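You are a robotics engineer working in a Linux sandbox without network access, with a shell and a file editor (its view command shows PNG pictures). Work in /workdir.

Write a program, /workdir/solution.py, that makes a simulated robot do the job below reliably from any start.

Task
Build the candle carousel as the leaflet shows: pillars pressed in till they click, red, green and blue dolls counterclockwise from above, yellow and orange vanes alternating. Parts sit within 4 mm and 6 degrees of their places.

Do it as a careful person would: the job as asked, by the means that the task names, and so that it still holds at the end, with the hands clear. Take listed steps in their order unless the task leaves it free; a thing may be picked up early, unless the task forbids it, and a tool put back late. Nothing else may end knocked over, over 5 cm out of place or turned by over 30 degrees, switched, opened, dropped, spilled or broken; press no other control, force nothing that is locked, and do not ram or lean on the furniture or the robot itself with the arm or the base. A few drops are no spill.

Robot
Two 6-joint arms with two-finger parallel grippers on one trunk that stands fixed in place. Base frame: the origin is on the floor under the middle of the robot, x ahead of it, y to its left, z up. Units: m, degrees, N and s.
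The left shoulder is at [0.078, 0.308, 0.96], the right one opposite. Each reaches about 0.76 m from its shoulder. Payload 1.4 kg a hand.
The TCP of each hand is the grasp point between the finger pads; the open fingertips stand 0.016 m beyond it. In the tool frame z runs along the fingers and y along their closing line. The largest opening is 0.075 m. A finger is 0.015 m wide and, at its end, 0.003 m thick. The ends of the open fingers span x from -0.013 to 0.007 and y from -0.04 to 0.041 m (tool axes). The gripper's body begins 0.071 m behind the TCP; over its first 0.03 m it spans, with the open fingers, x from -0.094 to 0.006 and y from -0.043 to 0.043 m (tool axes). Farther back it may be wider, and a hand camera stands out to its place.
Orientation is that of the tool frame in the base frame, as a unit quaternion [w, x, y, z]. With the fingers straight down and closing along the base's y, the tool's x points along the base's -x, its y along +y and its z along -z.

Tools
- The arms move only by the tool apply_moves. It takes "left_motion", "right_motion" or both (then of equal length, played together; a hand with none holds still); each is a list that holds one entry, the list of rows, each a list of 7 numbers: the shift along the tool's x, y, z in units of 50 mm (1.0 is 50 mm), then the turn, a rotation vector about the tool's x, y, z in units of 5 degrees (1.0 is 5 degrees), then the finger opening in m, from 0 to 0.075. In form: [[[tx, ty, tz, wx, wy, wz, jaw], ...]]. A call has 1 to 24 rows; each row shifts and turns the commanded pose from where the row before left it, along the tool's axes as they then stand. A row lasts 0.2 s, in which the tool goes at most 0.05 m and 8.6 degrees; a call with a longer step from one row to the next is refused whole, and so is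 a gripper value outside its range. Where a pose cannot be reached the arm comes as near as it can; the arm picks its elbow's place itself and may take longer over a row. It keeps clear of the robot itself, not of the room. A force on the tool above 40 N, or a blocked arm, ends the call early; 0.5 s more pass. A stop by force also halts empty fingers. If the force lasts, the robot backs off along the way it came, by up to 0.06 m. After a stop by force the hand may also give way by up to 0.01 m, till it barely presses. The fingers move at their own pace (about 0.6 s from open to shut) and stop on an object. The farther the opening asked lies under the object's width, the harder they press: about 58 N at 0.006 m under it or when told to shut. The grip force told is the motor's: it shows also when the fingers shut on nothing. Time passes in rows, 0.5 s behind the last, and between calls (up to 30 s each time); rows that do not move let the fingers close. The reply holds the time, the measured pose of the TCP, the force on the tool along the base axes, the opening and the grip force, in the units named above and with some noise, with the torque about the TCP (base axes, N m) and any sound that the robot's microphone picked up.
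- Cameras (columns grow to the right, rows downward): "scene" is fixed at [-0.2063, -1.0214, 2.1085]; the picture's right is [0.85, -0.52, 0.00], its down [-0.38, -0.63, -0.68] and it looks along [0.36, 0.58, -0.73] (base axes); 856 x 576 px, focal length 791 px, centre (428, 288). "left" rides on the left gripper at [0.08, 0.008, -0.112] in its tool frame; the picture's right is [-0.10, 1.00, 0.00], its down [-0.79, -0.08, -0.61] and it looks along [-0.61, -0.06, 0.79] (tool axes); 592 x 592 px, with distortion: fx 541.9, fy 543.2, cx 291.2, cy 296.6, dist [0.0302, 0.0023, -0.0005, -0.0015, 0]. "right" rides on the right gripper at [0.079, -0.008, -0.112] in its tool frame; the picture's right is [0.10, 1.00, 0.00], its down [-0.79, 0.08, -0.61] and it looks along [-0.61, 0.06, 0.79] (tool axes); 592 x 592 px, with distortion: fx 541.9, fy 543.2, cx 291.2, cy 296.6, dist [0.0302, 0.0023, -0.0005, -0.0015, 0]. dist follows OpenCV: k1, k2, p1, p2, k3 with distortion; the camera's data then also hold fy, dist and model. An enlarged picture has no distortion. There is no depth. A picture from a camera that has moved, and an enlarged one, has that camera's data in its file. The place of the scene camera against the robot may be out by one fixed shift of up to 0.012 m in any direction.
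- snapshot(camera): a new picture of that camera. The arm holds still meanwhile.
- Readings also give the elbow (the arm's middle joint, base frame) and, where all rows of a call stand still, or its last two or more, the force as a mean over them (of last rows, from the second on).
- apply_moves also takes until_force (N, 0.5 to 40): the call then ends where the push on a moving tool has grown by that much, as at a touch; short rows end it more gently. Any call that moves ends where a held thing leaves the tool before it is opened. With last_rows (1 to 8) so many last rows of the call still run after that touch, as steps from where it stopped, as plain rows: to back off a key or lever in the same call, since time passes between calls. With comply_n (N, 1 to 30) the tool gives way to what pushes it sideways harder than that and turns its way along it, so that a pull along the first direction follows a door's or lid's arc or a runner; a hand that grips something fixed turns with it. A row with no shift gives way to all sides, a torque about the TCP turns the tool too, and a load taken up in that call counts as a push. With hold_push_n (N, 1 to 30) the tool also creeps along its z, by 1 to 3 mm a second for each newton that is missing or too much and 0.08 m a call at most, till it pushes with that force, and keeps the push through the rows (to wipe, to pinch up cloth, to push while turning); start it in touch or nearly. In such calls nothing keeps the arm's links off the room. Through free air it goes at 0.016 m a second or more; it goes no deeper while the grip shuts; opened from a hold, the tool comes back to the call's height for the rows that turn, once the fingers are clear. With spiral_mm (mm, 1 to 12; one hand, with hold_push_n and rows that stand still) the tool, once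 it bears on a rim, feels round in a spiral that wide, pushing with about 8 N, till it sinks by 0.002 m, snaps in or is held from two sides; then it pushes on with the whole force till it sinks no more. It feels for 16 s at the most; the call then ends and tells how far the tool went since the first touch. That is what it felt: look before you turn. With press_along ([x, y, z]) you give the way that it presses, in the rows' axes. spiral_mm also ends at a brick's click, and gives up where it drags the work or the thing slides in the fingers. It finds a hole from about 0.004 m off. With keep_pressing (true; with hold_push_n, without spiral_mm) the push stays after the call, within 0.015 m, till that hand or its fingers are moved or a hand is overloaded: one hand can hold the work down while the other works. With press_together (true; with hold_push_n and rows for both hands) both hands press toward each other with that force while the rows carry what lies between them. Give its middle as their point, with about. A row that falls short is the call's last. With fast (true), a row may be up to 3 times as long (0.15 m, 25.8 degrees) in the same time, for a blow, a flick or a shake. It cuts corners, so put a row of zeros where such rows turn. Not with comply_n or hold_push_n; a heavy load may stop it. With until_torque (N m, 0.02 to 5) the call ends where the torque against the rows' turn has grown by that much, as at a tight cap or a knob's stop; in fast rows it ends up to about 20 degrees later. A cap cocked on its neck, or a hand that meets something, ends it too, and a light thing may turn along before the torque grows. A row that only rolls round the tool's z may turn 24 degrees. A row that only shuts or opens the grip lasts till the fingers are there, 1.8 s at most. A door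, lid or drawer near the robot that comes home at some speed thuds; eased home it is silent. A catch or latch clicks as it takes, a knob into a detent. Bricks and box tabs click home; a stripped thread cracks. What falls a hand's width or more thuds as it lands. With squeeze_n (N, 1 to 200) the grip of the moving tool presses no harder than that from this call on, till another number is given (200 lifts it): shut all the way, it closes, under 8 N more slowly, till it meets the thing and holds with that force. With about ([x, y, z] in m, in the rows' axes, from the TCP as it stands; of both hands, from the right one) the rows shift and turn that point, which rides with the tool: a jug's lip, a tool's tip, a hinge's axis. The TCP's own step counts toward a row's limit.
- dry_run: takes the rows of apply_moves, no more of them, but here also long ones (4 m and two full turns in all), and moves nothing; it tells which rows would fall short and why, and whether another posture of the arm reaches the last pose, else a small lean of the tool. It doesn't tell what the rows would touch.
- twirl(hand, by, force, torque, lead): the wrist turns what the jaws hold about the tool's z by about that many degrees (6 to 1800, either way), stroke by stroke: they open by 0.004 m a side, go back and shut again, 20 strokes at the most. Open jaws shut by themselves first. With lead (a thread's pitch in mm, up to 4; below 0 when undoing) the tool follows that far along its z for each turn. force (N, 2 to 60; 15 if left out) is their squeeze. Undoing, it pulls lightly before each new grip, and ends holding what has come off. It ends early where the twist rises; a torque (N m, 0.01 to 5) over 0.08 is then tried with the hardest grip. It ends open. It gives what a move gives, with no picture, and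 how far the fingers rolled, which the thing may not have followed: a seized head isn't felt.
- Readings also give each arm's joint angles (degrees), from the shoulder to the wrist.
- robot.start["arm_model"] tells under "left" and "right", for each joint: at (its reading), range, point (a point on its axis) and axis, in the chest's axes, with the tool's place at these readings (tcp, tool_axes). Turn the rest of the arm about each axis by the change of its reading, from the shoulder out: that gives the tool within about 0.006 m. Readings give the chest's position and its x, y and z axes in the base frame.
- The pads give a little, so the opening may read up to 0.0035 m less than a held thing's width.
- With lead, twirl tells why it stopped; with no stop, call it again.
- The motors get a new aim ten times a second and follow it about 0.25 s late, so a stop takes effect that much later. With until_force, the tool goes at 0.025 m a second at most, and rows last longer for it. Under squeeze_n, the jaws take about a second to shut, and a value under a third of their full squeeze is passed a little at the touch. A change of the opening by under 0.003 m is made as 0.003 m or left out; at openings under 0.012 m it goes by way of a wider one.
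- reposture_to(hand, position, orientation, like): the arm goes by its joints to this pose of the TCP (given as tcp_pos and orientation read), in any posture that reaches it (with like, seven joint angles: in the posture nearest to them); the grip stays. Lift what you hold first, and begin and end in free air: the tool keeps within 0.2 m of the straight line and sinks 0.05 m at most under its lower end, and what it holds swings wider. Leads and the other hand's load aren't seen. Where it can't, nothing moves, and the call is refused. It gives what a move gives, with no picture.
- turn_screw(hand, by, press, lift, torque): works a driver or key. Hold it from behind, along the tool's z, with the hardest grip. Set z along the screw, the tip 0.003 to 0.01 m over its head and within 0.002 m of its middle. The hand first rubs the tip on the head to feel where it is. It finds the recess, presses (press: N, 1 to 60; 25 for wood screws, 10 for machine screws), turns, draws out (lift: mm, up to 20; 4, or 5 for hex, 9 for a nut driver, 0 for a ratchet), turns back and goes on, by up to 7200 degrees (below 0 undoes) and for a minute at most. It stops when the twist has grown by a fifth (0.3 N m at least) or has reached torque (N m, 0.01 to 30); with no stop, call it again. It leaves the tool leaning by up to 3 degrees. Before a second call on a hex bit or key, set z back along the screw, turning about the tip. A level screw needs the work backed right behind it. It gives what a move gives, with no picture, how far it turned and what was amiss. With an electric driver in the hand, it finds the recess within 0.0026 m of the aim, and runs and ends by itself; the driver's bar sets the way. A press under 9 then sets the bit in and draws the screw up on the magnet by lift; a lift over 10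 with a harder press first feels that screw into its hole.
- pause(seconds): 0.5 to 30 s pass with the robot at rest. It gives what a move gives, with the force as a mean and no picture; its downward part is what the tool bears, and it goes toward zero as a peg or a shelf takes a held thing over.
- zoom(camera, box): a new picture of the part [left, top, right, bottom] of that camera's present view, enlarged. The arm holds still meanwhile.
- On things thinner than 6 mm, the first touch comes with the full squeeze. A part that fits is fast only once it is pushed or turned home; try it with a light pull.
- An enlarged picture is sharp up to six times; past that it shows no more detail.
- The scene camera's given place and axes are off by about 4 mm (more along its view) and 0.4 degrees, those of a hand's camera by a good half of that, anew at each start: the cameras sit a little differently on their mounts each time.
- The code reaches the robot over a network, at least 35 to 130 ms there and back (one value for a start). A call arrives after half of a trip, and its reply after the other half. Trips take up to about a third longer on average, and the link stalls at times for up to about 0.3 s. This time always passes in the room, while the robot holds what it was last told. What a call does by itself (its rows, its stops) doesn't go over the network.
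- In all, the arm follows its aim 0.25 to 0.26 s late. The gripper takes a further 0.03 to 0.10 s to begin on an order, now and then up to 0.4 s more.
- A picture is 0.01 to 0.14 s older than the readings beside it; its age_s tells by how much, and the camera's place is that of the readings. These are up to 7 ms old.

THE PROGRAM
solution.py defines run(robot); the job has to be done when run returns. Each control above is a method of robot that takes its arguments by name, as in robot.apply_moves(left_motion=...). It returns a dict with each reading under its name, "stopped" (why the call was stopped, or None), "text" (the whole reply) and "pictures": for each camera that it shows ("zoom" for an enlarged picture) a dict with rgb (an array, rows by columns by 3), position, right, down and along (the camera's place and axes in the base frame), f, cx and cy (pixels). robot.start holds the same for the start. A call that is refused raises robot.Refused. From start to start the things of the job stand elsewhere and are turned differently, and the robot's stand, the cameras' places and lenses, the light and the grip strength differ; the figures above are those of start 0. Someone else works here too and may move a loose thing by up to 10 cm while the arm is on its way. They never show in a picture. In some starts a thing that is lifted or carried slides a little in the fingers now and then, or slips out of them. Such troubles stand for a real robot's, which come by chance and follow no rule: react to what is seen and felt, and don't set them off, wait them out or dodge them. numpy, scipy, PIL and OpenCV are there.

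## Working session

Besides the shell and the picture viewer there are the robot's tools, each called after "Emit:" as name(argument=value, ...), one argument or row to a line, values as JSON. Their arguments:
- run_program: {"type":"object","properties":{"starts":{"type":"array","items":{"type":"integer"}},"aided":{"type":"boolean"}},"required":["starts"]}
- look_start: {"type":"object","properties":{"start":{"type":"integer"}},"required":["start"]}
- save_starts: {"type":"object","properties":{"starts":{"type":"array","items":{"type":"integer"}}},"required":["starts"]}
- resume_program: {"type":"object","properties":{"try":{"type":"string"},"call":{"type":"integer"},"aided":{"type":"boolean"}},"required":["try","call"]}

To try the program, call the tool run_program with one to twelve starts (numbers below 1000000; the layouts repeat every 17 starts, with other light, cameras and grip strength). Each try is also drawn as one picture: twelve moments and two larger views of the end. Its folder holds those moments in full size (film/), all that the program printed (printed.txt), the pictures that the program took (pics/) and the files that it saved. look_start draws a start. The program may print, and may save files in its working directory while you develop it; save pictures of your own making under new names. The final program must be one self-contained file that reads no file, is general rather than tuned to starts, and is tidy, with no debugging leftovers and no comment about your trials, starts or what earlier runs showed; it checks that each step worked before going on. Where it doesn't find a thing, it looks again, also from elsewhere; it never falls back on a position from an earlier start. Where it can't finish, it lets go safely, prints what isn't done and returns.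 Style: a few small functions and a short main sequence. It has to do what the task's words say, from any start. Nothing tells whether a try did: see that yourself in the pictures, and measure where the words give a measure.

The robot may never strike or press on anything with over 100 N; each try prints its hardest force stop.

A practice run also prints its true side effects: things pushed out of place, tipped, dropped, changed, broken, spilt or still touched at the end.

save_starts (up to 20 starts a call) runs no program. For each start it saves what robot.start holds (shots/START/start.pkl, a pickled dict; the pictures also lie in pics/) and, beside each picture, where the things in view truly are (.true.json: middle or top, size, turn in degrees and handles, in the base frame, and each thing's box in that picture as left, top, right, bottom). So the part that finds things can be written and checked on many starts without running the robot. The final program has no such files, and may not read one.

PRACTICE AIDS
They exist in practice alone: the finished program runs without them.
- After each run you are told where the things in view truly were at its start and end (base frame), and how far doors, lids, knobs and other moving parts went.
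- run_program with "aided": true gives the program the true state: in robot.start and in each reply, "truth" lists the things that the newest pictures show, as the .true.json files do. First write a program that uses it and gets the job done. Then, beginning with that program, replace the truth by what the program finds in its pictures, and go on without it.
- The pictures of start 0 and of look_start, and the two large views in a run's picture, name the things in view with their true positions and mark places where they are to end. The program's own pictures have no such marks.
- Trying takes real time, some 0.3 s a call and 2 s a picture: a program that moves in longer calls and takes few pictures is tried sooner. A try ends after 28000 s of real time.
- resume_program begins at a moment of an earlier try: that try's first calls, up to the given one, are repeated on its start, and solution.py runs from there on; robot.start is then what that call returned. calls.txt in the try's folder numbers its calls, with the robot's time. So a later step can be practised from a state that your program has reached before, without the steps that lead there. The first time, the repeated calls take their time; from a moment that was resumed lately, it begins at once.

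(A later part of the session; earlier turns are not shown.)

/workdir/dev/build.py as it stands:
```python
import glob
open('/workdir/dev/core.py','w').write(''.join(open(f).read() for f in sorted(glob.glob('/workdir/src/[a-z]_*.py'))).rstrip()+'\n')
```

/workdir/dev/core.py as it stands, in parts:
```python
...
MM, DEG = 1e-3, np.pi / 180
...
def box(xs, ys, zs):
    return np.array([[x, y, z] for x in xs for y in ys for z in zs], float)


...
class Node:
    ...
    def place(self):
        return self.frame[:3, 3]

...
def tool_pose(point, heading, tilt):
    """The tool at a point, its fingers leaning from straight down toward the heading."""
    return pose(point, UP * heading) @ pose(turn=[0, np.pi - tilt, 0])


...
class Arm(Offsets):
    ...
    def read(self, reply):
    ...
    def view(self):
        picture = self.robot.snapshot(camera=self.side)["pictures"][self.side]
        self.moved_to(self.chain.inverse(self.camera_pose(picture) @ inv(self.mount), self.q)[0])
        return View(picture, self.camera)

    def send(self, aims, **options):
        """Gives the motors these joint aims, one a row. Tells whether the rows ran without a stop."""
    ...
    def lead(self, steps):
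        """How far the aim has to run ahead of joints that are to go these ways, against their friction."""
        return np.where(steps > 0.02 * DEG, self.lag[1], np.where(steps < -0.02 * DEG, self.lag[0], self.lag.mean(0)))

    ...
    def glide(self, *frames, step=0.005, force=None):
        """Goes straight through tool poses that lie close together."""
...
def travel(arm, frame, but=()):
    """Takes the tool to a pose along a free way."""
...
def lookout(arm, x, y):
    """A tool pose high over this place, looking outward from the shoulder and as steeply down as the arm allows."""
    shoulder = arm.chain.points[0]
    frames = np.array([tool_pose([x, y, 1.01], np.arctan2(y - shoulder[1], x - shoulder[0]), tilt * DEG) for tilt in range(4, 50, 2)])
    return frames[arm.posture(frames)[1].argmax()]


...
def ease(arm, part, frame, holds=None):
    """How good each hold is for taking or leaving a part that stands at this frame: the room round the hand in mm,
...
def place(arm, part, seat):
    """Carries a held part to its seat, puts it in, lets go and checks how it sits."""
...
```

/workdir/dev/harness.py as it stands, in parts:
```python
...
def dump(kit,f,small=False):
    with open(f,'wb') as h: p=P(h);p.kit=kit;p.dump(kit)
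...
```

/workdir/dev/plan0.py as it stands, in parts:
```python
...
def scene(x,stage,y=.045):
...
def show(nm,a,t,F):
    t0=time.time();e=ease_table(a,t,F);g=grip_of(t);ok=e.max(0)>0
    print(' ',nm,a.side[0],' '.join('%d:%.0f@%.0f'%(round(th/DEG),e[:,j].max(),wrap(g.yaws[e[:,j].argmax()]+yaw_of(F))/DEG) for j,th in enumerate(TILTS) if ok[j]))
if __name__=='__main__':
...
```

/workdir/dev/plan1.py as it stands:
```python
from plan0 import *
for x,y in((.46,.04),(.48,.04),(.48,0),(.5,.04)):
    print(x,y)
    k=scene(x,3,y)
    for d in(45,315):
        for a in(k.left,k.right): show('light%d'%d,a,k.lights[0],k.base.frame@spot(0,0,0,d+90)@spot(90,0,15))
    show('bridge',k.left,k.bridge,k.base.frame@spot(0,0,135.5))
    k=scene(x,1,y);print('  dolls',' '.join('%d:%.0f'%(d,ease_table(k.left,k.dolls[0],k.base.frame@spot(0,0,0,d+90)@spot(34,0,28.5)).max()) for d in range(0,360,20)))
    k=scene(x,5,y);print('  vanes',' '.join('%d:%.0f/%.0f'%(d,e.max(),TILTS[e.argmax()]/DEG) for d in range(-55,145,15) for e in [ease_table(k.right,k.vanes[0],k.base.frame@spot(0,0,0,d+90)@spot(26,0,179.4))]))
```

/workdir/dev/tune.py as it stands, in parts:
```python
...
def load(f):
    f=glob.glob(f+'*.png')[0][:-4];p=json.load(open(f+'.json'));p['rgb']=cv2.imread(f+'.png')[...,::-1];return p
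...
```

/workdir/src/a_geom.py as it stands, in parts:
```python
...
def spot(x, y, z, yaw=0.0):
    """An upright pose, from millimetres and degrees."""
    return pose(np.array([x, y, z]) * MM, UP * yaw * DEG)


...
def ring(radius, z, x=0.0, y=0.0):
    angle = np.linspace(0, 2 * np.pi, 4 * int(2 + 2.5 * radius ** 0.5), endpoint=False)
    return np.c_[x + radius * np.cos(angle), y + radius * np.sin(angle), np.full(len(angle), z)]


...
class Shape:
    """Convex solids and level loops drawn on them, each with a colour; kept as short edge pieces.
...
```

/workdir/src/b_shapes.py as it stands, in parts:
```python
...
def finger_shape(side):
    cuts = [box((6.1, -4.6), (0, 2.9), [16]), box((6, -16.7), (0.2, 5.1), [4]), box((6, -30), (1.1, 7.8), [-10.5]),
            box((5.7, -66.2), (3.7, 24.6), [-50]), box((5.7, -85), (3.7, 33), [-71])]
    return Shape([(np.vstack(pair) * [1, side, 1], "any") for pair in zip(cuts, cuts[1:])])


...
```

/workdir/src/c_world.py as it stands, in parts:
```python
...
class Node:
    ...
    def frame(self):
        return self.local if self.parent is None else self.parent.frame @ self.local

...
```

View /tmp/v/a.png

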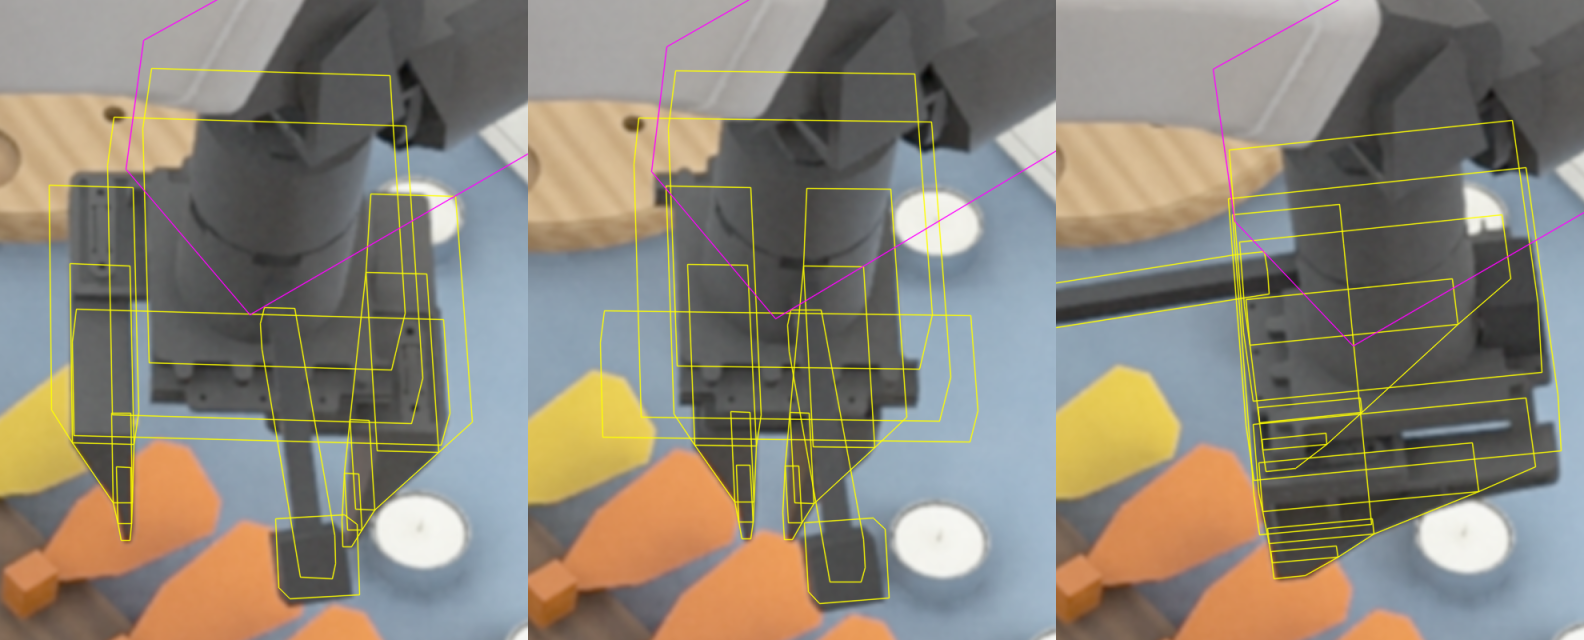

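```bash
cd /workdir; python3 - <<'E'
p='src/b_shapes.py';s=open(p).read()
a=s.index('PALM = ');b=s.index('WRIST = ')
s=s[:a]+'''PALM = Shape([(np.vstack([box((-93, 4), (-43, 43), (-82, -66)), ring(33, -135, -44.5)[::2]]), "any")])
'''+s[b:]
s=s.replace("box((5.7, -66.2), (3.7, 24.6), [-50]), box((5.7, -85), (3.7, 33), [-71])]","box((5.7, -66.2), (3.7, 24.6), [-50]), box((5.7, -92), (3.7, 25), (-60, -70))]")
open(p,'w').write(s)
E
cd dev; python3 build.py; sed -i 's/ease_table(a,t,F)/ease(a,t,F)/; s/ease_table(/ease(/g; s/wrap(g.yaws\[e\[:,j\].argmax()\]+yaw_of(F))/wrap(yaw_of(F@g.holds[e[:,j].argmax(),j])+np.pi)/' plan0.py plan1.py; sed -i 's/^for x,y in.*/for x,y in((.47,.04),(.5,.04),(.52,.04)):/' plan1.py; python3 plan1.py
```

```text
0.47 0.04
  light45 l 8:8@21 12:10@21 16:8@21 20:4@9 24:3@-99 28:3@-99 32:3@-99 36:3@-99 40:2@-99 44:2@-99 48:2@-99 52:2@-99
  light45 r 
  light315 l 32:2@-93 36:2@-93 40:2@-93 44:2@-93
  light315 r 16:3@-9 20:3@-9 24:2@99 28:2@99 32:2@99 36:2@99 40:2@99 44:2@99 48:2@99 52:2@99
  bridge l 16:9@-90 20:9@-90 24:9@-90 28:9@-90 32:9@-90 36:8@-90 40:8@-90 44:8@-90 48:7@-90 52:7@-90
  dolls 0:3 20:4 40:6 60:7 80:8 100:9 120:10 140:10 160:10 180:10 200:9 220:8 240:7 260:6 280:3 300:3 320:-1 340:-1
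  vanes -55:-1/8 -40:-1/8 -25:3/48 -10:4/40 5:6/36 20:7/36 35:7/36 50:7/36 65:6/36 80:5/36 95:4/40 110:-1/8 125:-1/8 140:-1/8
0.5 0.04
  light45 l 16:7@21 20:3@9 24:2@-87 28:2@-87 32:2@-99 36:2@-99 40:2@-99 44:2@-99 48:2@-99 52:2@-87
  light45 r 
  light315 l 
  light315 r 32:2@87 36:2@87 40:2@87 44:2@87 48:2@87 52:2@87
  bridge l 28:8@-90 32:8@-90 36:8@-90 40:8@-90 44:8@-90 48:7@-90 52:7@-90
  dolls 0:-1 20:3 40:6 60:7 80:8 100:9 120:10 140:10 160:10 180:10 200:9 220:8 240:7 260:6 280:3 300:-1 320:-1 340:-1
  vanes -55:-1/8 -40:-1/8 -25:-1/8 -10:3/44 5:5/40 20:6/40 35:6/36 50:6/36 65:5/40 80:4/40 95:3/52 110:-1/8 125:-1/8 140:-1/8
0.52 0.04
  light45 l 20:3@9 32:1@-87 36:2@-87 40:2@-87 44:2@-87 48:2@-87 52:1@-87
  light45 r 
  light315 l 
  light315 r 44:1@87 48:2@87 52:2@87
  bridge l 36:8@-90 40:8@-90 44:7@-90 48:7@-90 52:7@-90
  dolls 0:-1 20:2 40:5 60:7 80:8 100:9 120:10 140:10 160:10 180:10 200:9 220:8 240:7 260:6 280:3 300:-1 320:-1 340:-1
  vanes -55:-1/8 -40:-1/8 -25:-1/8 -10:3/48 5:4/44 20:5/40 35:5/40 50:5/40 65:4/44 80:3/48 95:-1/8 110:-1/8 125:-1/8 140:-1/8
```

```bash
cd /workdir/dev; cat > plan1.py <<'E'
from plan0 import *
for x in(.48,.51):
  k=scene(x,3,.04);print(x)
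  def rot(r): k.base.local=spot(x*1e3,40,740,r)
  for p in(45,135):
    o=[]
    for d in range(75,331,15):
        rot(d-p);e=ease(k.right,k.lights[0],k.base.frame@spot(0,0,0,p)@spot(90,0,15));o.append('%d:%.0f'%(d,e[:,3:].max()))
    print(' pocket',p,*o)
  H=GRIPS['base'].holds
  for a in k.arms:
    for i in range(4):
        p=45+90*(i//2)+(90 if i%2 else -90);o=[]
        for d in range(45,346,15):
            rot(d-p);e=ease(a,k.base,k.base.frame,H[i]);o.append('%d:%.0f'%(d,e[1:4].max()) if e.max()>0 else '')
        print(' pinch',a.side,p%180,'+' if i%2 else '-',' '.join(o).strip())
  for a in k.arms:
    o=[]
    for r in range(-90,90,15):
        rot(r);o.append('%d:%.0f'%(r,ease(a,k.bridge,k.base.frame@spot(0,0,135.5)).max()))
    print(' bridge',a.side,*o)
  k=scene(x,2,.04);o=[]
  for d in range(0,360,20):
    rot(d);o.append('%d:%.0f'%(d,ease(k.left,k.pillars[0],k.base.frame@spot(74,0,20)).max()))
  print(' pillar',*o)
E
python3 plan1.py
```

```text
0.48
 pocket 45 75:3 90:3 105:4 120:5 135:8 150:9 165:10 180:10 195:11 210:11 225:10 240:9 255:9 270:8 285:7 300:5 315:3 330:-1
 pocket 135 75:-1 90:-1 105:-1 120:3 135:4 150:6 165:7 180:8 195:9 210:10 225:10 240:11 255:10 270:10 285:9 300:8 315:6 330:4
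 pinch left 135 - 135:6 150:7 165:7 180:8 195:9 210:9 225:9 240:9 255:8 270:5 285:-1
 pinch left 135 + 45:9 60:11 75:12 90:12 105:11 120:10 135:9 150:8 165:4
 pinch left 45 - 135:7 150:8 165:9 180:10 195:11 210:12 225:12 240:11 255:8 270:5 285:-1
 pinch left 45 + 45:8 60:9 75:9 90:9 105:9 120:8 135:7 150:6 165:6
 pinch right 135 - 210:6 225:7 240:8 255:8 270:9 285:9 300:9 315:7 330:-1 345:-1
 pinch right 135 + 90:-1 105:-1 120:6 135:9 150:11 165:11 180:11 195:10 210:9 225:8
 pinch right 45 - 210:8 225:9 240:10 255:11 270:11 285:11 300:9 315:7 330:-1 345:-1
 pinch right 45 + 90:-1 105:-1 120:6 135:9 150:9 165:9 180:8 195:8 210:7 225:6
 bridge left -90:9 -75:10 -60:11 -45:11 -30:11 -15:11 0:11 15:10 30:9 45:-1 60:-1 75:7
 bridge right -90:8 -75:6 -60:-1 -45:-1 -30:-1 -15:8 0:9 15:10 30:11 45:11 60:11 75:10
 pillar 0:11 20:11 40:11 60:12 80:12 100:12 120:12 140:12 160:12 180:12 200:12 220:12 240:12 260:11 280:11 300:11 320:11 340:11
0.51
 pocket 45 75:2 90:3 105:4 120:4 135:8 150:9 165:10 180:10 195:11 210:10 225:10 240:9 255:8 270:7 285:7 300:4 315:2 330:-1
 pocket 135 75:-1 90:-1 105:-1 120:2 135:4 150:7 165:8 180:9 195:9 210:10 225:10 240:11 255:10 270:10 285:9 300:8 315:4 330:3
 pinch left 135 - 135:6 150:7 165:7 180:8 195:9 210:9 225:9 240:9 255:7 270:-1 285:-1
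 pinch left 135 + 45:7 60:9 75:11 90:12 105:11 120:10 135:9 150:8 165:5
 pinch left 45 - 135:6 150:8 165:9 180:10 195:11 210:12 225:11 240:9 255:7 270:-1 285:-1
 pinch left 45 + 45:7 60:9 75:9 90:9 105:9 120:8 135:7 150:7 165:6
 pinch right 135 - 210:6 225:7 240:8 255:8 270:9 285:9 300:7 315:-1 330:-1 345:-1
 pinch right 135 + 90:-1 105:-1 120:-1 135:7 150:9 165:11 180:11 195:10 210:9 225:8
 pinch right 45 - 210:8 225:9 240:10 255:11 270:11 285:9 300:7 315:-1 330:-1 345:-1
 pinch right 45 + 90:-1 105:-1 120:-1 135:7 150:9 165:9 180:8 195:8 210:7 225:6
 bridge left -90:8 -75:9 -60:10 -45:11 -30:11 -15:11 0:10 15:9 30:8 45:-1 60:-1 75:-1
 bridge right -90:7 -75:-1 -60:-1 -45:-1 -30:-1 -15:8 0:9 15:10 30:11 45:11 60:10 75:9
 pillar 0:10 20:10 40:11 60:11 80:12 100:12 120:12 140:12 160:12 180:12 200:12 220:12 240:11 260:11 280:10 300:10 320:10 340:10
```

```bash
cd /workdir; cat > solution.py <<'E'
import sys
sys.path.insert(0,'/workdir/dev')
import harness,core,pickle
from core import *
from harness import log,trace
def exp(kit):
    out=[];rng=np.random.default_rng(1)
    for a,s in((kit.left,1),(kit.right,-1)):
        a.jaw=.03;a.glide(lookout(a,*a.place[:2]),step=.03)
    for a,s in((kit.right,-1),):
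      for P,h,t in(([.47,.04,.86],30,28),([.5,0,.95],50,36)):
        travel(a,tool_pose(P,h*DEG,t*DEG));q0=a.q.copy();a.view()
        for J in([3,4],[0,1,2]):
          m=np.zeros(6);m[J]=1;m[1]*=1;m[2]*=-1
          for style in((1.4,3),(1.4,1),(.7,1),(2.2,6),(0,1)):
            for k in range(5):
                tgt=q0+rng.uniform(-.4,.4,6)*DEG*abs(m) if style[0] else a.q+(.15+.1*k)*DEG*m
                c=np.where(m!=0,tgt,a.q);A,n=style;A=A*DEG*(1 if J[0] else .5);st=a.q
                rows=([c-A*m+a.lead(-m)]*2 if A else [])+[c-A*m*(1-(i+1)/n)+a.lead(m) for i in range(n)]
                a.send(rows+rows[-1:]*2);out.append((h,J,style,(a.q-c)/DEG,(a.q-st)/DEG))
    pickle.dump(out,open('out.pkl','wb'))
def run(robot):
    harness.run(robot,lambda kit:[lambda:exp(kit)])
E
```

```text
(no output)
```

Emit:
run_program(
  starts=[0,5],
)

```text
start 0: the program ran to its end; ended at 190 s after 107 calls; force stops 0; side effects: none; picture: runs/013_start0/film.png
truly, at the start (base frame, m): carousel base middle [0.562, 0.048, 0.75], turned -90.0 degrees; doll turntable middle [0.415, 0.415, 0.834], turned -104.0 degrees; green carousel doll middle [0.533, 0.33, 0.773], turned -68.0 degrees; carousel bridge middle [0.639, 0.271, 0.747], turned -74.0 degrees; rotor hub middle [0.571, 0.438, 0.762], turned -102.0 degrees; yellow vane middle [0.424, -0.166, 0.766], turned 6.0 degrees; orange vane middle [0.429, -0.216, 0.766], turned 6.0 degrees; yellow vane middle [0.445, -0.365, 0.766], turned 6.0 degrees; orange vane middle [0.435, -0.266, 0.766], turned 6.0 degrees; yellow vane middle [0.451, -0.415, 0.766], turned 6.0 degrees; orange vane middle [0.44, -0.315, 0.766], turned 6.0 degrees; tea light middle [0.641, -0.133, 0.748], turned -90.0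 degrees; tea light middle [0.549, -0.149, 0.748], turned -71.0 degrees; tea light middle [0.542, -0.267, 0.748], turned -124.0 degrees; tea light middle [0.548, -0.342, 0.748], turned -125.0 degrees; turned pillar middle [0.392, 0.323, 0.82], turned -104.0 degrees
truly, at the end (base frame, m): carousel base middle [0.562, 0.048, 0.75], turned -90.0 degrees; doll turntable middle [0.415, 0.415, 0.834], turned -104.0 degrees; red carousel doll middle [0.542, 0.214, 0.773], turned -90.0 degrees; green carousel doll middle [0.533, 0.33, 0.773], turned -68.0 degrees; blue carousel doll middle [0.498, 0.236, 0.773], turned -82.0 degrees; carousel bridge middle [0.639, 0.271, 0.747], turned -74.0 degrees; rotor hub middle [0.571, 0.438, 0.762], turned -102.0 degrees; yellow vane middle [0.424, -0.166, 0.766], turned 6.0 degrees; orange vane middle [0.429, -0.216, 0.766], turned 6.0 degrees; yellow vane middle [0.445, -0.365, 0.766], turned 6.0 degrees; orange vane middle [0.435, -0.266, 0.766], turned 6.0 degrees; yellow vane middle [0.451, -0.415, 0.766], turned 6.0 degrees; orange vane middle [0.44, -0.315, 0.766], turned 6.0 degrees; tea light middle [0.641, -0.133, 0.748], turned -90.0 degrees; tea light middle [0.549, -0.149, 0.748], turned -71.0 degrees; tea light middle [0.542, -0.267, 0.748], turned -124.0 degrees
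ok t=190

start 5: the program ran to its end; ended at 188 s after 107 calls; force stops 0; side effects: none; picture: runs/013_start5/film.png
truly, at the start (base frame, m): carousel base middle [0.565, 0.049, 0.75], turned -90.0 degrees; doll turntable middle [0.379, 0.343, 0.834], turned -86.0 degrees; red carousel doll middle [0.488, 0.215, 0.773], turned -108.0 degrees; green carousel doll middle [0.502, 0.317, 0.773], turned -114.0 degrees; blue carousel doll middle [0.523, 0.271, 0.773], turned -86.0 degrees; carousel bridge middle [0.587, 0.274, 0.747], turned -84.0 degrees; yellow vane middle [0.436, -0.124, 0.766], turned 6.0 degrees; orange vane middle [0.44, -0.174, 0.766], turned 6.0 degrees; yellow vane middle [0.455, -0.323, 0.766], turned 6.0 degrees; orange vane middle [0.445, -0.224, 0.766], turned 6.0 degrees; yellow vane middle [0.46, -0.373, 0.766], turned 6.0 degrees; orange vane middle [0.45, -0.273, 0.766], turned 6.0 degrees; tea light middle [0.638, -0.166, 0.748], turned -88.0 degrees; tea light middle [0.547, -0.125, 0.748], turned -116.0 degrees; tea light middle [0.598, -0.273, 0.748], turned -120.0 degrees; tea light middle [0.609, -0.358, 0.748], turned -73.0 degrees
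truly, at the end (base frame, m): carousel base middle [0.565, 0.049, 0.75], turned -90.0 degrees; doll turntable middle [0.379, 0.343, 0.834], turned -86.0 degrees; red carousel doll middle [0.488, 0.215, 0.773], turned -108.0 degrees; green carousel doll middle [0.502, 0.317, 0.773], turned -114.0 degrees; blue carousel doll middle [0.523, 0.271, 0.773], turned -86.0 degrees; carousel bridge middle [0.587, 0.274, 0.747], turned -84.0 degrees; rotor hub middle [0.675, 0.436, 0.762], turned -121.0 degrees; yellow vane middle [0.436, -0.124, 0.766], turned 6.0 degrees; orange vane middle [0.44, -0.174, 0.766], turned 6.0 degrees; yellow vane middle [0.455, -0.323, 0.766], turned 6.0 degrees; orange vane middle [0.445, -0.224, 0.766], turned 6.0 degrees; yellow vane middle [0.46, -0.373, 0.766], turned 6.0 degrees; orange vane middle [0.45, -0.273, 0.766], turned 6.0 degrees; tea light middle [0.638, -0.166, 0.748], turned -88.0 degrees; tea light middle [0.547, -0.125, 0.748], turned -116.0 degrees; tea light middle [0.598, -0.273, 0.748], turned -120.0 degrees
ok t=188
```

```bash
cd /workdir; python3 - <<'E'
import pickle,numpy as np
np.set_printoptions(precision=2,suppress=True,linewidth=200)
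for s in(0,5):
    o=pickle.load(open(f'runs/013_start{s}/out.pkl','rb'))
    for i in range(0,len(o),5):
        h,J,st=o[i][:3];E=np.array([x[3] for x in o[i:i+5]]);M=np.array([x[4] for x in o[i:i+5]])
        idle=[j for j in range(6) if j not in J]
        if st[0]: print(s,h,J,st,'mean',E.mean(0)[J],'sd',E.std(0,ddof=1)[J],'idle %.2f'%abs(E[:,idle]).max())
        else: print(s,h,J,'direct',*M[:,J].T)
E
```

```text
0 30 [3, 4] (1.4, 3) mean [ 0.22 -0.19] sd [0.18 0.15] idle 0.17
0 30 [3, 4] (1.4, 1) mean [-0.21 -0.27] sd [0.33 0.14] idle 0.13
0 30 [3, 4] (0.7, 1) mean [-0.19 -0.06] sd [0.16 0.19] idle 0.05
0 30 [3, 4] (2.2, 6) mean [ 0.14 -0.26] sd [0.14 0.09] idle 0.44
0 30 [3, 4] direct [0.01 0.28 0.1  0.95 0.56] [ 0.01 -0.02  0.01  0.4   0.59]
0 30 [0, 1, 2] (1.4, 3) mean [ 0.14  0.78 -0.74] sd [0.07 0.22 0.16] idle 0.08
0 30 [0, 1, 2] (1.4, 1) mean [ 0.07  0.63 -0.41] sd [0.07 0.21 0.17] idle 0.03
0 30 [0, 1, 2] (0.7, 1) mean [ 0.26  0.69 -0.31] sd [0.21 0.19 0.25] idle 0.05
0 30 [0, 1, 2] (2.2, 6) mean [ 0.11  0.65 -0.92] sd [0.1  0.13 0.28] idle 0.08
0 30 [0, 1, 2] direct [0.22 0.29 0.44 0.59 0.68] [0.96 0.87 1.29 1.13 1.19] [-1.18 -0.94 -1.43 -1.03 -1.18]
0 50 [3, 4] (1.4, 3) mean [ 0.38 -0.14] sd [0.22 0.12] idle 0.29
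0 50 [3, 4] (1.4, 1) mean [ 0.54 -0.21] sd [0.33 0.15] idle 0.78
0 50 [3, 4] (0.7, 1) mean [ 0.72 -0.05] sd [0.29 0.13] idle 0.92
0 50 [3, 4] (2.2, 6) mean [ 0.29 -0.2 ] sd [0.31 0.11] idle 0.80
0 50 [3, 4] direct [1.26 0.71 0.87 1.11 1.11] [-0.02  0.12  0.39  0.7   0.69]
0 50 [0, 1, 2] (1.4, 3) mean [ 0.15  1.12 -1.42] sd [0.07 0.17 0.44] idle 0.21
0 50 [0, 1, 2] (1.4, 1) mean [ 0.2   0.95 -0.72] sd [0.09 0.06 0.14] idle 0.03
0 50 [0, 1, 2] (0.7, 1) mean [ 0.18  1.1  -1.26] sd [0.13 0.19 0.32] idle 0.07
0 50 [0, 1, 2] (2.2, 6) mean [ 0.13  1.03 -1.29] sd [0.14 0.1  0.21] idle 0.12
0 50 [0, 1, 2] direct [0.37 0.53 0.55 0.71 0.76] [1.38 1.9  2.02 1.92 2.3 ] [-1.44 -2.47 -2.73 -2.46 -2.9 ]
5 30 [3, 4] (1.4, 3) mean [ 0.29 -0.04] sd [0.17 0.09] idle 0.16
5 30 [3, 4] (1.4, 1) mean [ 0.17 -0.1 ] sd [0.17 0.14] idle 0.10
5 30 [3, 4] (0.7, 1) mean [ 0.04 -0.08] sd [0.28 0.05] idle 0.09
5 30 [3, 4] (2.2, 6) mean [-0.16 -0.01] sd [0.28 0.08] idle 0.04
5 30 [3, 4] direct [ 0.06  0.16 -0.02  0.04  0.54] [0.29 0.3  0.3  0.3  0.6 ]
5 30 [0, 1, 2] (1.4, 3) mean [-0.    0.28  0.24] sd [0.09 0.19 0.3 ] idle 0.20
5 30 [0, 1, 2] (1.4, 1) mean [-0.1   0.32  0.51] sd [0.11 0.16 0.43] idle 0.10
5 30 [0, 1, 2] (0.7, 1) mean [0.02 0.45 0.4 ] sd [0.23 0.2  0.28] idle 0.10
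5 30 [0, 1, 2] (2.2, 6) mean [-0.23  0.01  0.44] sd [0.05 0.13 0.3 ] idle 0.13
5 30 [0, 1, 2] direct [0.02 0.04 0.06 0.19 0.37] [0.18 0.05 0.34 0.21 0.51] [ 0.   -0.08 -0.   -0.06  0.03]
5 50 [3, 4] (1.4, 3) mean [-0.71 -0.16] sd [0.22 0.15] idle 0.13
5 50 [3, 4] (1.4, 1) mean [-0.63 -0.15] sd [0.4  0.14] idle 0.05
5 50 [3, 4] (0.7, 1) mean [-0.57 -0.18] sd [0.17 0.19] idle 0.05
5 50 [3, 4] (2.2, 6) mean [-0.58 -0.16] sd [0.14 0.14] idle 0.09
5 50 [3, 4] direct [-0.   -0.   -0.01  0.31  0.09] [-0.02  0.01  0.    0.01  0.  ]
5 50 [0, 1, 2] (1.4, 3) mean [-0.22  0.32 -0.17] sd [0.08 0.16 0.15] idle 0.18
5 50 [0, 1, 2] (1.4, 1) mean [-0.22  0.55 -0.03] sd [0.04 0.13 0.13] idle 0.13
5 50 [0, 1, 2] (0.7, 1) mean [-0.15  0.32  0.01] sd [0.18 0.12 0.2 ] idle 0.23
5 50 [0, 1, 2] (2.2, 6) mean [-0.19  0.21 -0.15] sd [0.05 0.13 0.2 ] idle 0.21
5 50 [0, 1, 2] direct [0.01 0.16 0.32 0.36 0.53] [0.75 0.74 0.82 0.87 0.84] [-1.   -0.78 -1.02 -1.05 -0.72]
```

```bash
cd /workdir; ls; wc -l src/*.py dev/*.py; cat src/a_geom.py src/b_shapes.py
```

```text
dev
pics
runs
shots
solution.py
src
start0
   137 src/a_geom.py
    58 src/b_shapes.py
   278 src/c_world.py
   302 src/d_arm.py
   107 src/e_kit.py
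    58 src/f_plan.py
   215 src/g_hand.py
    75 dev/base0.py
     2 dev/build.py
  1153 dev/core.py
    18 dev/f1.py
     9 dev/g1.py
    23 dev/g2.py
    28 dev/g3.py
    29 dev/g4.py
    18 dev/g5.py
    27 dev/g6.py
    29 dev/g7.py
   102 dev/harness.py
    36 dev/kin.py
    46 dev/meas.py
    11 dev/ov.py
    28 dev/plan0.py
    25 dev/plan1.py
    39 dev/rp.py
    17 dev/t1.py
    10 dev/t2.py
    36 dev/t3.py
    31 dev/t4.py
     9 dev/t5.py
    15 dev/t6.py
    79 dev/tune.py
     9 dev/view.py
  3059 total
"""Builds the candle carousel in the leaflet's order.

The parts are known by their shapes. Their outlines are fitted to the camera pictures, and one
Kalman filter keeps the parts' poses together with the errors of the arms and cameras. Each part
is picked up, lined up over its seat by sight, eased in, and checked after letting go.
Shapes are written in millimetres; all else is in metres and radians unless a name says otherwise.
"""
import cv2
import numpy as np
from scipy.spatial import ConvexHull
from scipy.spatial.transform import Rotation

MM, DEG = 1e-3, np.pi / 180
TABLE = 0.74
WORK_AREA = (0.28, 0.8), (-0.65, 0.65)
UP = np.array([0.0, 0.0, 1.0])


# ---------------------------------------------------------------- poses

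def rotvec(matrix):
    return Rotation.from_matrix(matrix.reshape(-1, 3, 3)).as_rotvec().reshape(matrix.shape[:-1])


def pose(shift=(0, 0, 0), turn=(0, 0, 0)):
    """The 4 x 4 pose with this translation and rotation vector."""
    out = np.eye(4)
    out[:3, :3], out[:3, 3] = cv2.Rodrigues(np.array(turn, float))[0], shift
    return out


def spot(x, y, z, yaw=0.0):
    """An upright pose, from millimetres and degrees."""
    return pose(np.array([x, y, z]) * MM, UP * yaw * DEG)


def inv(frame):
    return np.linalg.inv(frame)


def carry(frame, points):
    return points @ frame[:3, :3].T + frame[:3, 3]


def yaw_of(frame):
    return np.arctan2(frame[1, 0], frame[0, 0])


def lean_of(frame):
    return np.arccos(np.clip(frame[..., 2, 2], -1, 1))


def wrap(angle, period=2 * np.pi):
    return (angle + period / 2) % period - period / 2


def unit(vectors):
    return vectors / (np.linalg.norm(vectors, axis=-1, keepdims=True) + 1e-12)


# ---------------------------------------------------------------- shapes

def ring(radius, z, x=0.0, y=0.0):
    angle = np.linspace(0, 2 * np.pi, 4 * int(2 + 2.5 * radius ** 0.5), endpoint=False)
    return np.c_[x + radius * np.cos(angle), y + radius * np.sin(angle), np.full(len(angle), z)]


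def lathe(*profile):
    """Corners of a convex turned solid, from (radius, height) pairs."""
    widest = max(radius for radius, _ in profile)
    return np.vstack([ring(widest, z) * [radius / widest, radius / widest, 1] for radius, z in profile])


def box(xs, ys, zs):
    return np.array([[x, y, z] for x in xs for y in ys for z in zs], float)


def turned(points, degrees):
    return carry(spot(0, 0, 0, degrees), np.array(points, float))


def depth_outside(planes, points):
    """How far points lie outside a convex solid (below 0: inside); a little short near its corners."""
    return (points @ planes[:, :3].T + planes[:, 3]).max(-1)


class Shape:
    """Convex solids and level loops drawn on them, each with a colour; kept as short edge pieces.

    A loop is a "hole" (the colour lies round it), a "disc" (the colour fills it) or a "floor" (a
    sunken disc, of which only the far side shows).
    """

    def __init__(self, solids, loops=()):
        hulls = [ConvexHull(np.array(corners, float) * MM) for corners, _ in solids]
        self.hulls = [(hull.points, np.unique(hull.equations.round(7), axis=0)) for hull in hulls]
        pieces = []
        for hull, (_, colour) in zip(hulls, solids):
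            face, k = np.nonzero(hull.neighbors > np.arange(len(hull.neighbors))[:, None])
            normals = hull.equations[face, :3], hull.equations[hull.neighbors[face, k], :3]
            ends = hull.points[hull.simplices[face, (k + 1) % 3]], hull.points[hull.simplices[face, (k + 2) % 3]]
            bent = (normals[0] * normals[1]).sum(1) < 0.99999
            piece = self.cut(*(part[bent] for part in ends + normals), colour, False)
            for (corners, planes), (_, other) in zip(self.hulls, solids):
                if corners is not hull.points:
                    outside = depth_outside(planes, piece[0]) > (0.1 if other == colour else -0.1) * MM
                    piece = [column[outside] for column in piece]
            pieces.append(piece)
        for loop, colour, kind in loops:
            loop = np.array(loop, float) * MM
            inward = unit(loop.mean(0) - (loop + np.roll(loop, 1, 0)) / 2)
            facing = inward if kind == "floor" else 0 * inward + UP
            pieces.append(self.cut(loop, np.roll(loop, 1, 0), facing, inward if kind == "hole" else -inward, colour, True))
        (self.points, self.steps, self.first, self.second,
         self.colour, self.drawn) = (np.concatenate(column) for column in zip(*pieces))
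        self.sharp = ((self.first * self.second).sum(1) < 0.6) & ~self.drawn
        skin = np.vstack([self.points] + [self.scatter(hull) for hull in hulls])
        self.skin = skin[np.unique((skin / (3 * MM)).round(), axis=0, return_index=True)[1]]

    @staticmethod
    def cut(start, end, first, second, colour, drawn):
        counts = np.ceil(np.linalg.norm(end - start, axis=1) / (1.5 * MM)).astype(int)
        edge = np.repeat(np.arange(len(counts)), counts)
        steps = ((end - start) / counts[:, None])[edge]
        along = np.concatenate([np.arange(count) + 0.5 for count in counts])[:, None]
        return (start[edge] + along * steps, steps, first[edge], second[edge],
                np.full(len(edge), list(COLOURS).index(colour)), np.full(len(edge), drawn))

    @staticmethod
    def scatter(hull):
        """Points strewn over the faces of a solid."""
        random, faces = np.random.default_rng(0), hull.points[hull.simplices]
        areas = np.linalg.norm(np.cross(faces[:, 1] - faces[:, 0], faces[:, 2] - faces[:, 0]), axis=1)
        faces = faces[random.choice(len(faces), int(hull.area / (6 * MM) ** 2), p=areas / areas.sum())]
        return (faces * random.dirichlet([1, 1, 1], len(faces))[..., None]).sum(1)


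# Hue, hue tolerance (degrees) and least saturation. "any" fits all colours; "dull" too, but its edges count little.
COLOURS = {"red": (355, 13, 0.35), "green": (140, 30, 0.3), "blue": (222, 16, 0.42), "yellow": (52, 12, 0.3),
           "orange": (22, 12, 0.35), "vane": (38, 28, 0.38), "wood": (35, 22, 0.12),
           "white": None, "any": None, "dull": None}

PILLAR_SPAN, LIGHT_SPAN, DOLL_SPAN, SLOT_SPAN = 74.0, 90.0, 34.0, 26.0
BASE_TOP, DISC_TOP, HUB_TOP, HOLDER_TOP, RACK_TOP = 20, 13.5, 16.4, 20.5, 23.1


def doll_shape(colour):
    return Shape([(lathe((12.2, 0), (13, 0.8), (13, 11.5), (10.55, 33.5), (5.1, 39.5)), colour),
                  (lathe((5.1, 39.5), (9.15, 43.6), (10.6, 52.5)), "wood"),
                  (lathe((10.5, 52.5), (10.4, 53.3), (6.2, 60), (0.8, 66)), colour)])


def vane_shape(colour):
    pitch = 30 * DEG
    blade = [(x, w * np.cos(pitch) + t * np.sin(pitch), 11.8 + w * np.sin(pitch) - t * np.cos(pitch))
             for x, half in ((7.7, 4.8), (34.9, 16.2), (77.4, 21), (87.4, 12)) for w in (-half, half) for t in (-1.1, 1.1)]
    return Shape([(box((-8.4, 8.4), (-6.45, 6.45), (0, 17.5)), colour), (blade, colour),
                  (box((-5.9, 5.9), (-3.9, 3.9), (-15, 0)), "dull")])


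def finger_shape(side):
    cuts = [box((6.1, -4.6), (0, 2.9), [16]), box((6, -16.7), (0.2, 5.1), [4]), box((6, -30), (1.1, 7.8), [-10.5]),
            box((5.7, -66.2), (3.7, 24.6), [-50]), box((5.7, -92), (3.7, 25), (-60, -70))]
    return Shape([(np.vstack(pair) * [1, side, 1], "any") for pair in zip(cuts, cuts[1:])])


BASE = Shape([(lathe((117.9, 1.2), (117.9, BASE_TOP)), "wood")],
             [(ring(r, BASE_TOP, x), "wood", "hole") for r, x in ((4.05, 0), (5, -PILLAR_SPAN), (5, PILLAR_SPAN))]
             + [(turned(ring(19.7, BASE_TOP, LIGHT_SPAN), a), "wood", "hole") for a in range(45, 360, 90)])
TURNTABLE = Shape([(lathe((55.05, 2.5), (55.05, DISC_TOP)), "white"), (lathe((4.6, DISC_TOP), (4.6, 143)), "wood"),
                   (lathe((3.2, 143), (3.2, 157.4), (2.2, 158.4)), "wood"),
                   (lathe((2.3, -14), (3.6, -12.5), (3.6, 2.5)), "wood")],
                  [(turned(ring(13.4, DISC_TOP, DOLL_SPAN), a), "white", "hole") for a in (0, 120, 240)])
PILLAR = Shape([(lathe((3, -13), (4.5, -11.5), (4.5, 0)), "wood"),
                (lathe((9.1, 0), (9.1, 16.2), (6.7, 19.7)), "red"), (lathe((6.7, 19.7), (9.2, 24.7), (7.7, 27.1)), "red"),
                (lathe((7.7, 27.1), (9.05, 60), (7.45, 96.5)), "red"), (lathe((7.45, 96.5), (9.1, 98.5), (6.8, 103.3)), "red"),
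                (lathe((6.8, 103.3), (9.1, 107.8), (9.1, 115.5)), "red"), (lathe((3.7, 115.5), (3.7, 129), (2, 131)), "wood")])
LIGHT = Shape([(lathe((19, 0), (19, 15.8)), "dull")], [(ring(18.75, 15.8), "white", "disc"), (ring(17, 14.1), "white", "floor")])
BRIDGE = Shape([(np.vstack([ring(13.05, z, x) for x in (-76.9, 76.9) for z in (0, 14.9)]), "green")],
               [(ring(r, 14.9, x), "green", "hole") for r, x in ((5.5, 0), (4.35, -PILLAR_SPAN), (4.35, PILLAR_SPAN))])
HUB = Shape([(lathe((38.83, 0), (38.83, HUB_TOP)), "wood"), (lathe((8.85, HUB_TOP), (8.85, 35.8), (6.05, 40.5), (2, 43)), "red")],
            [(turned([(SLOT_SPAN + x, y, HUB_TOP) for x, y in ((-6.3, -4.3), (6.3, -4.3), (6.3, 4.3), (-6.3, 4.3))], a),
              "wood", "hole") for a in range(0, 360, 60)])
HOLDER = Shape([(box((-50, 180), (-30, 30), (0, HOLDER_TOP)), "any")])
RACK = Shape([(box((-23.3, 23.3), (-150, 150), (0, RACK_TOP)), "any")])
PALM = Shape([(np.vstack([box((-93, 4), (-43, 43), (-82, -66)), ring(33, -135, -44.5)[::2]]), "any")])
WRIST = Shape([(box((-128, -8), (-34, 34), (-205, -132)), "any")])


def camera_shape(mount):
    """The hand camera's case and its stalk."""
    case = carry(mount, box((-11, 11), (-11, 11), (-22, -1)) * MM) / MM
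    return Shape([(case, "any"), (np.vstack([box((-5, 5), (-5, 5), (-5, 5)) + end for end in (case.mean(0), (0, 0, -118))]), "any")])
```

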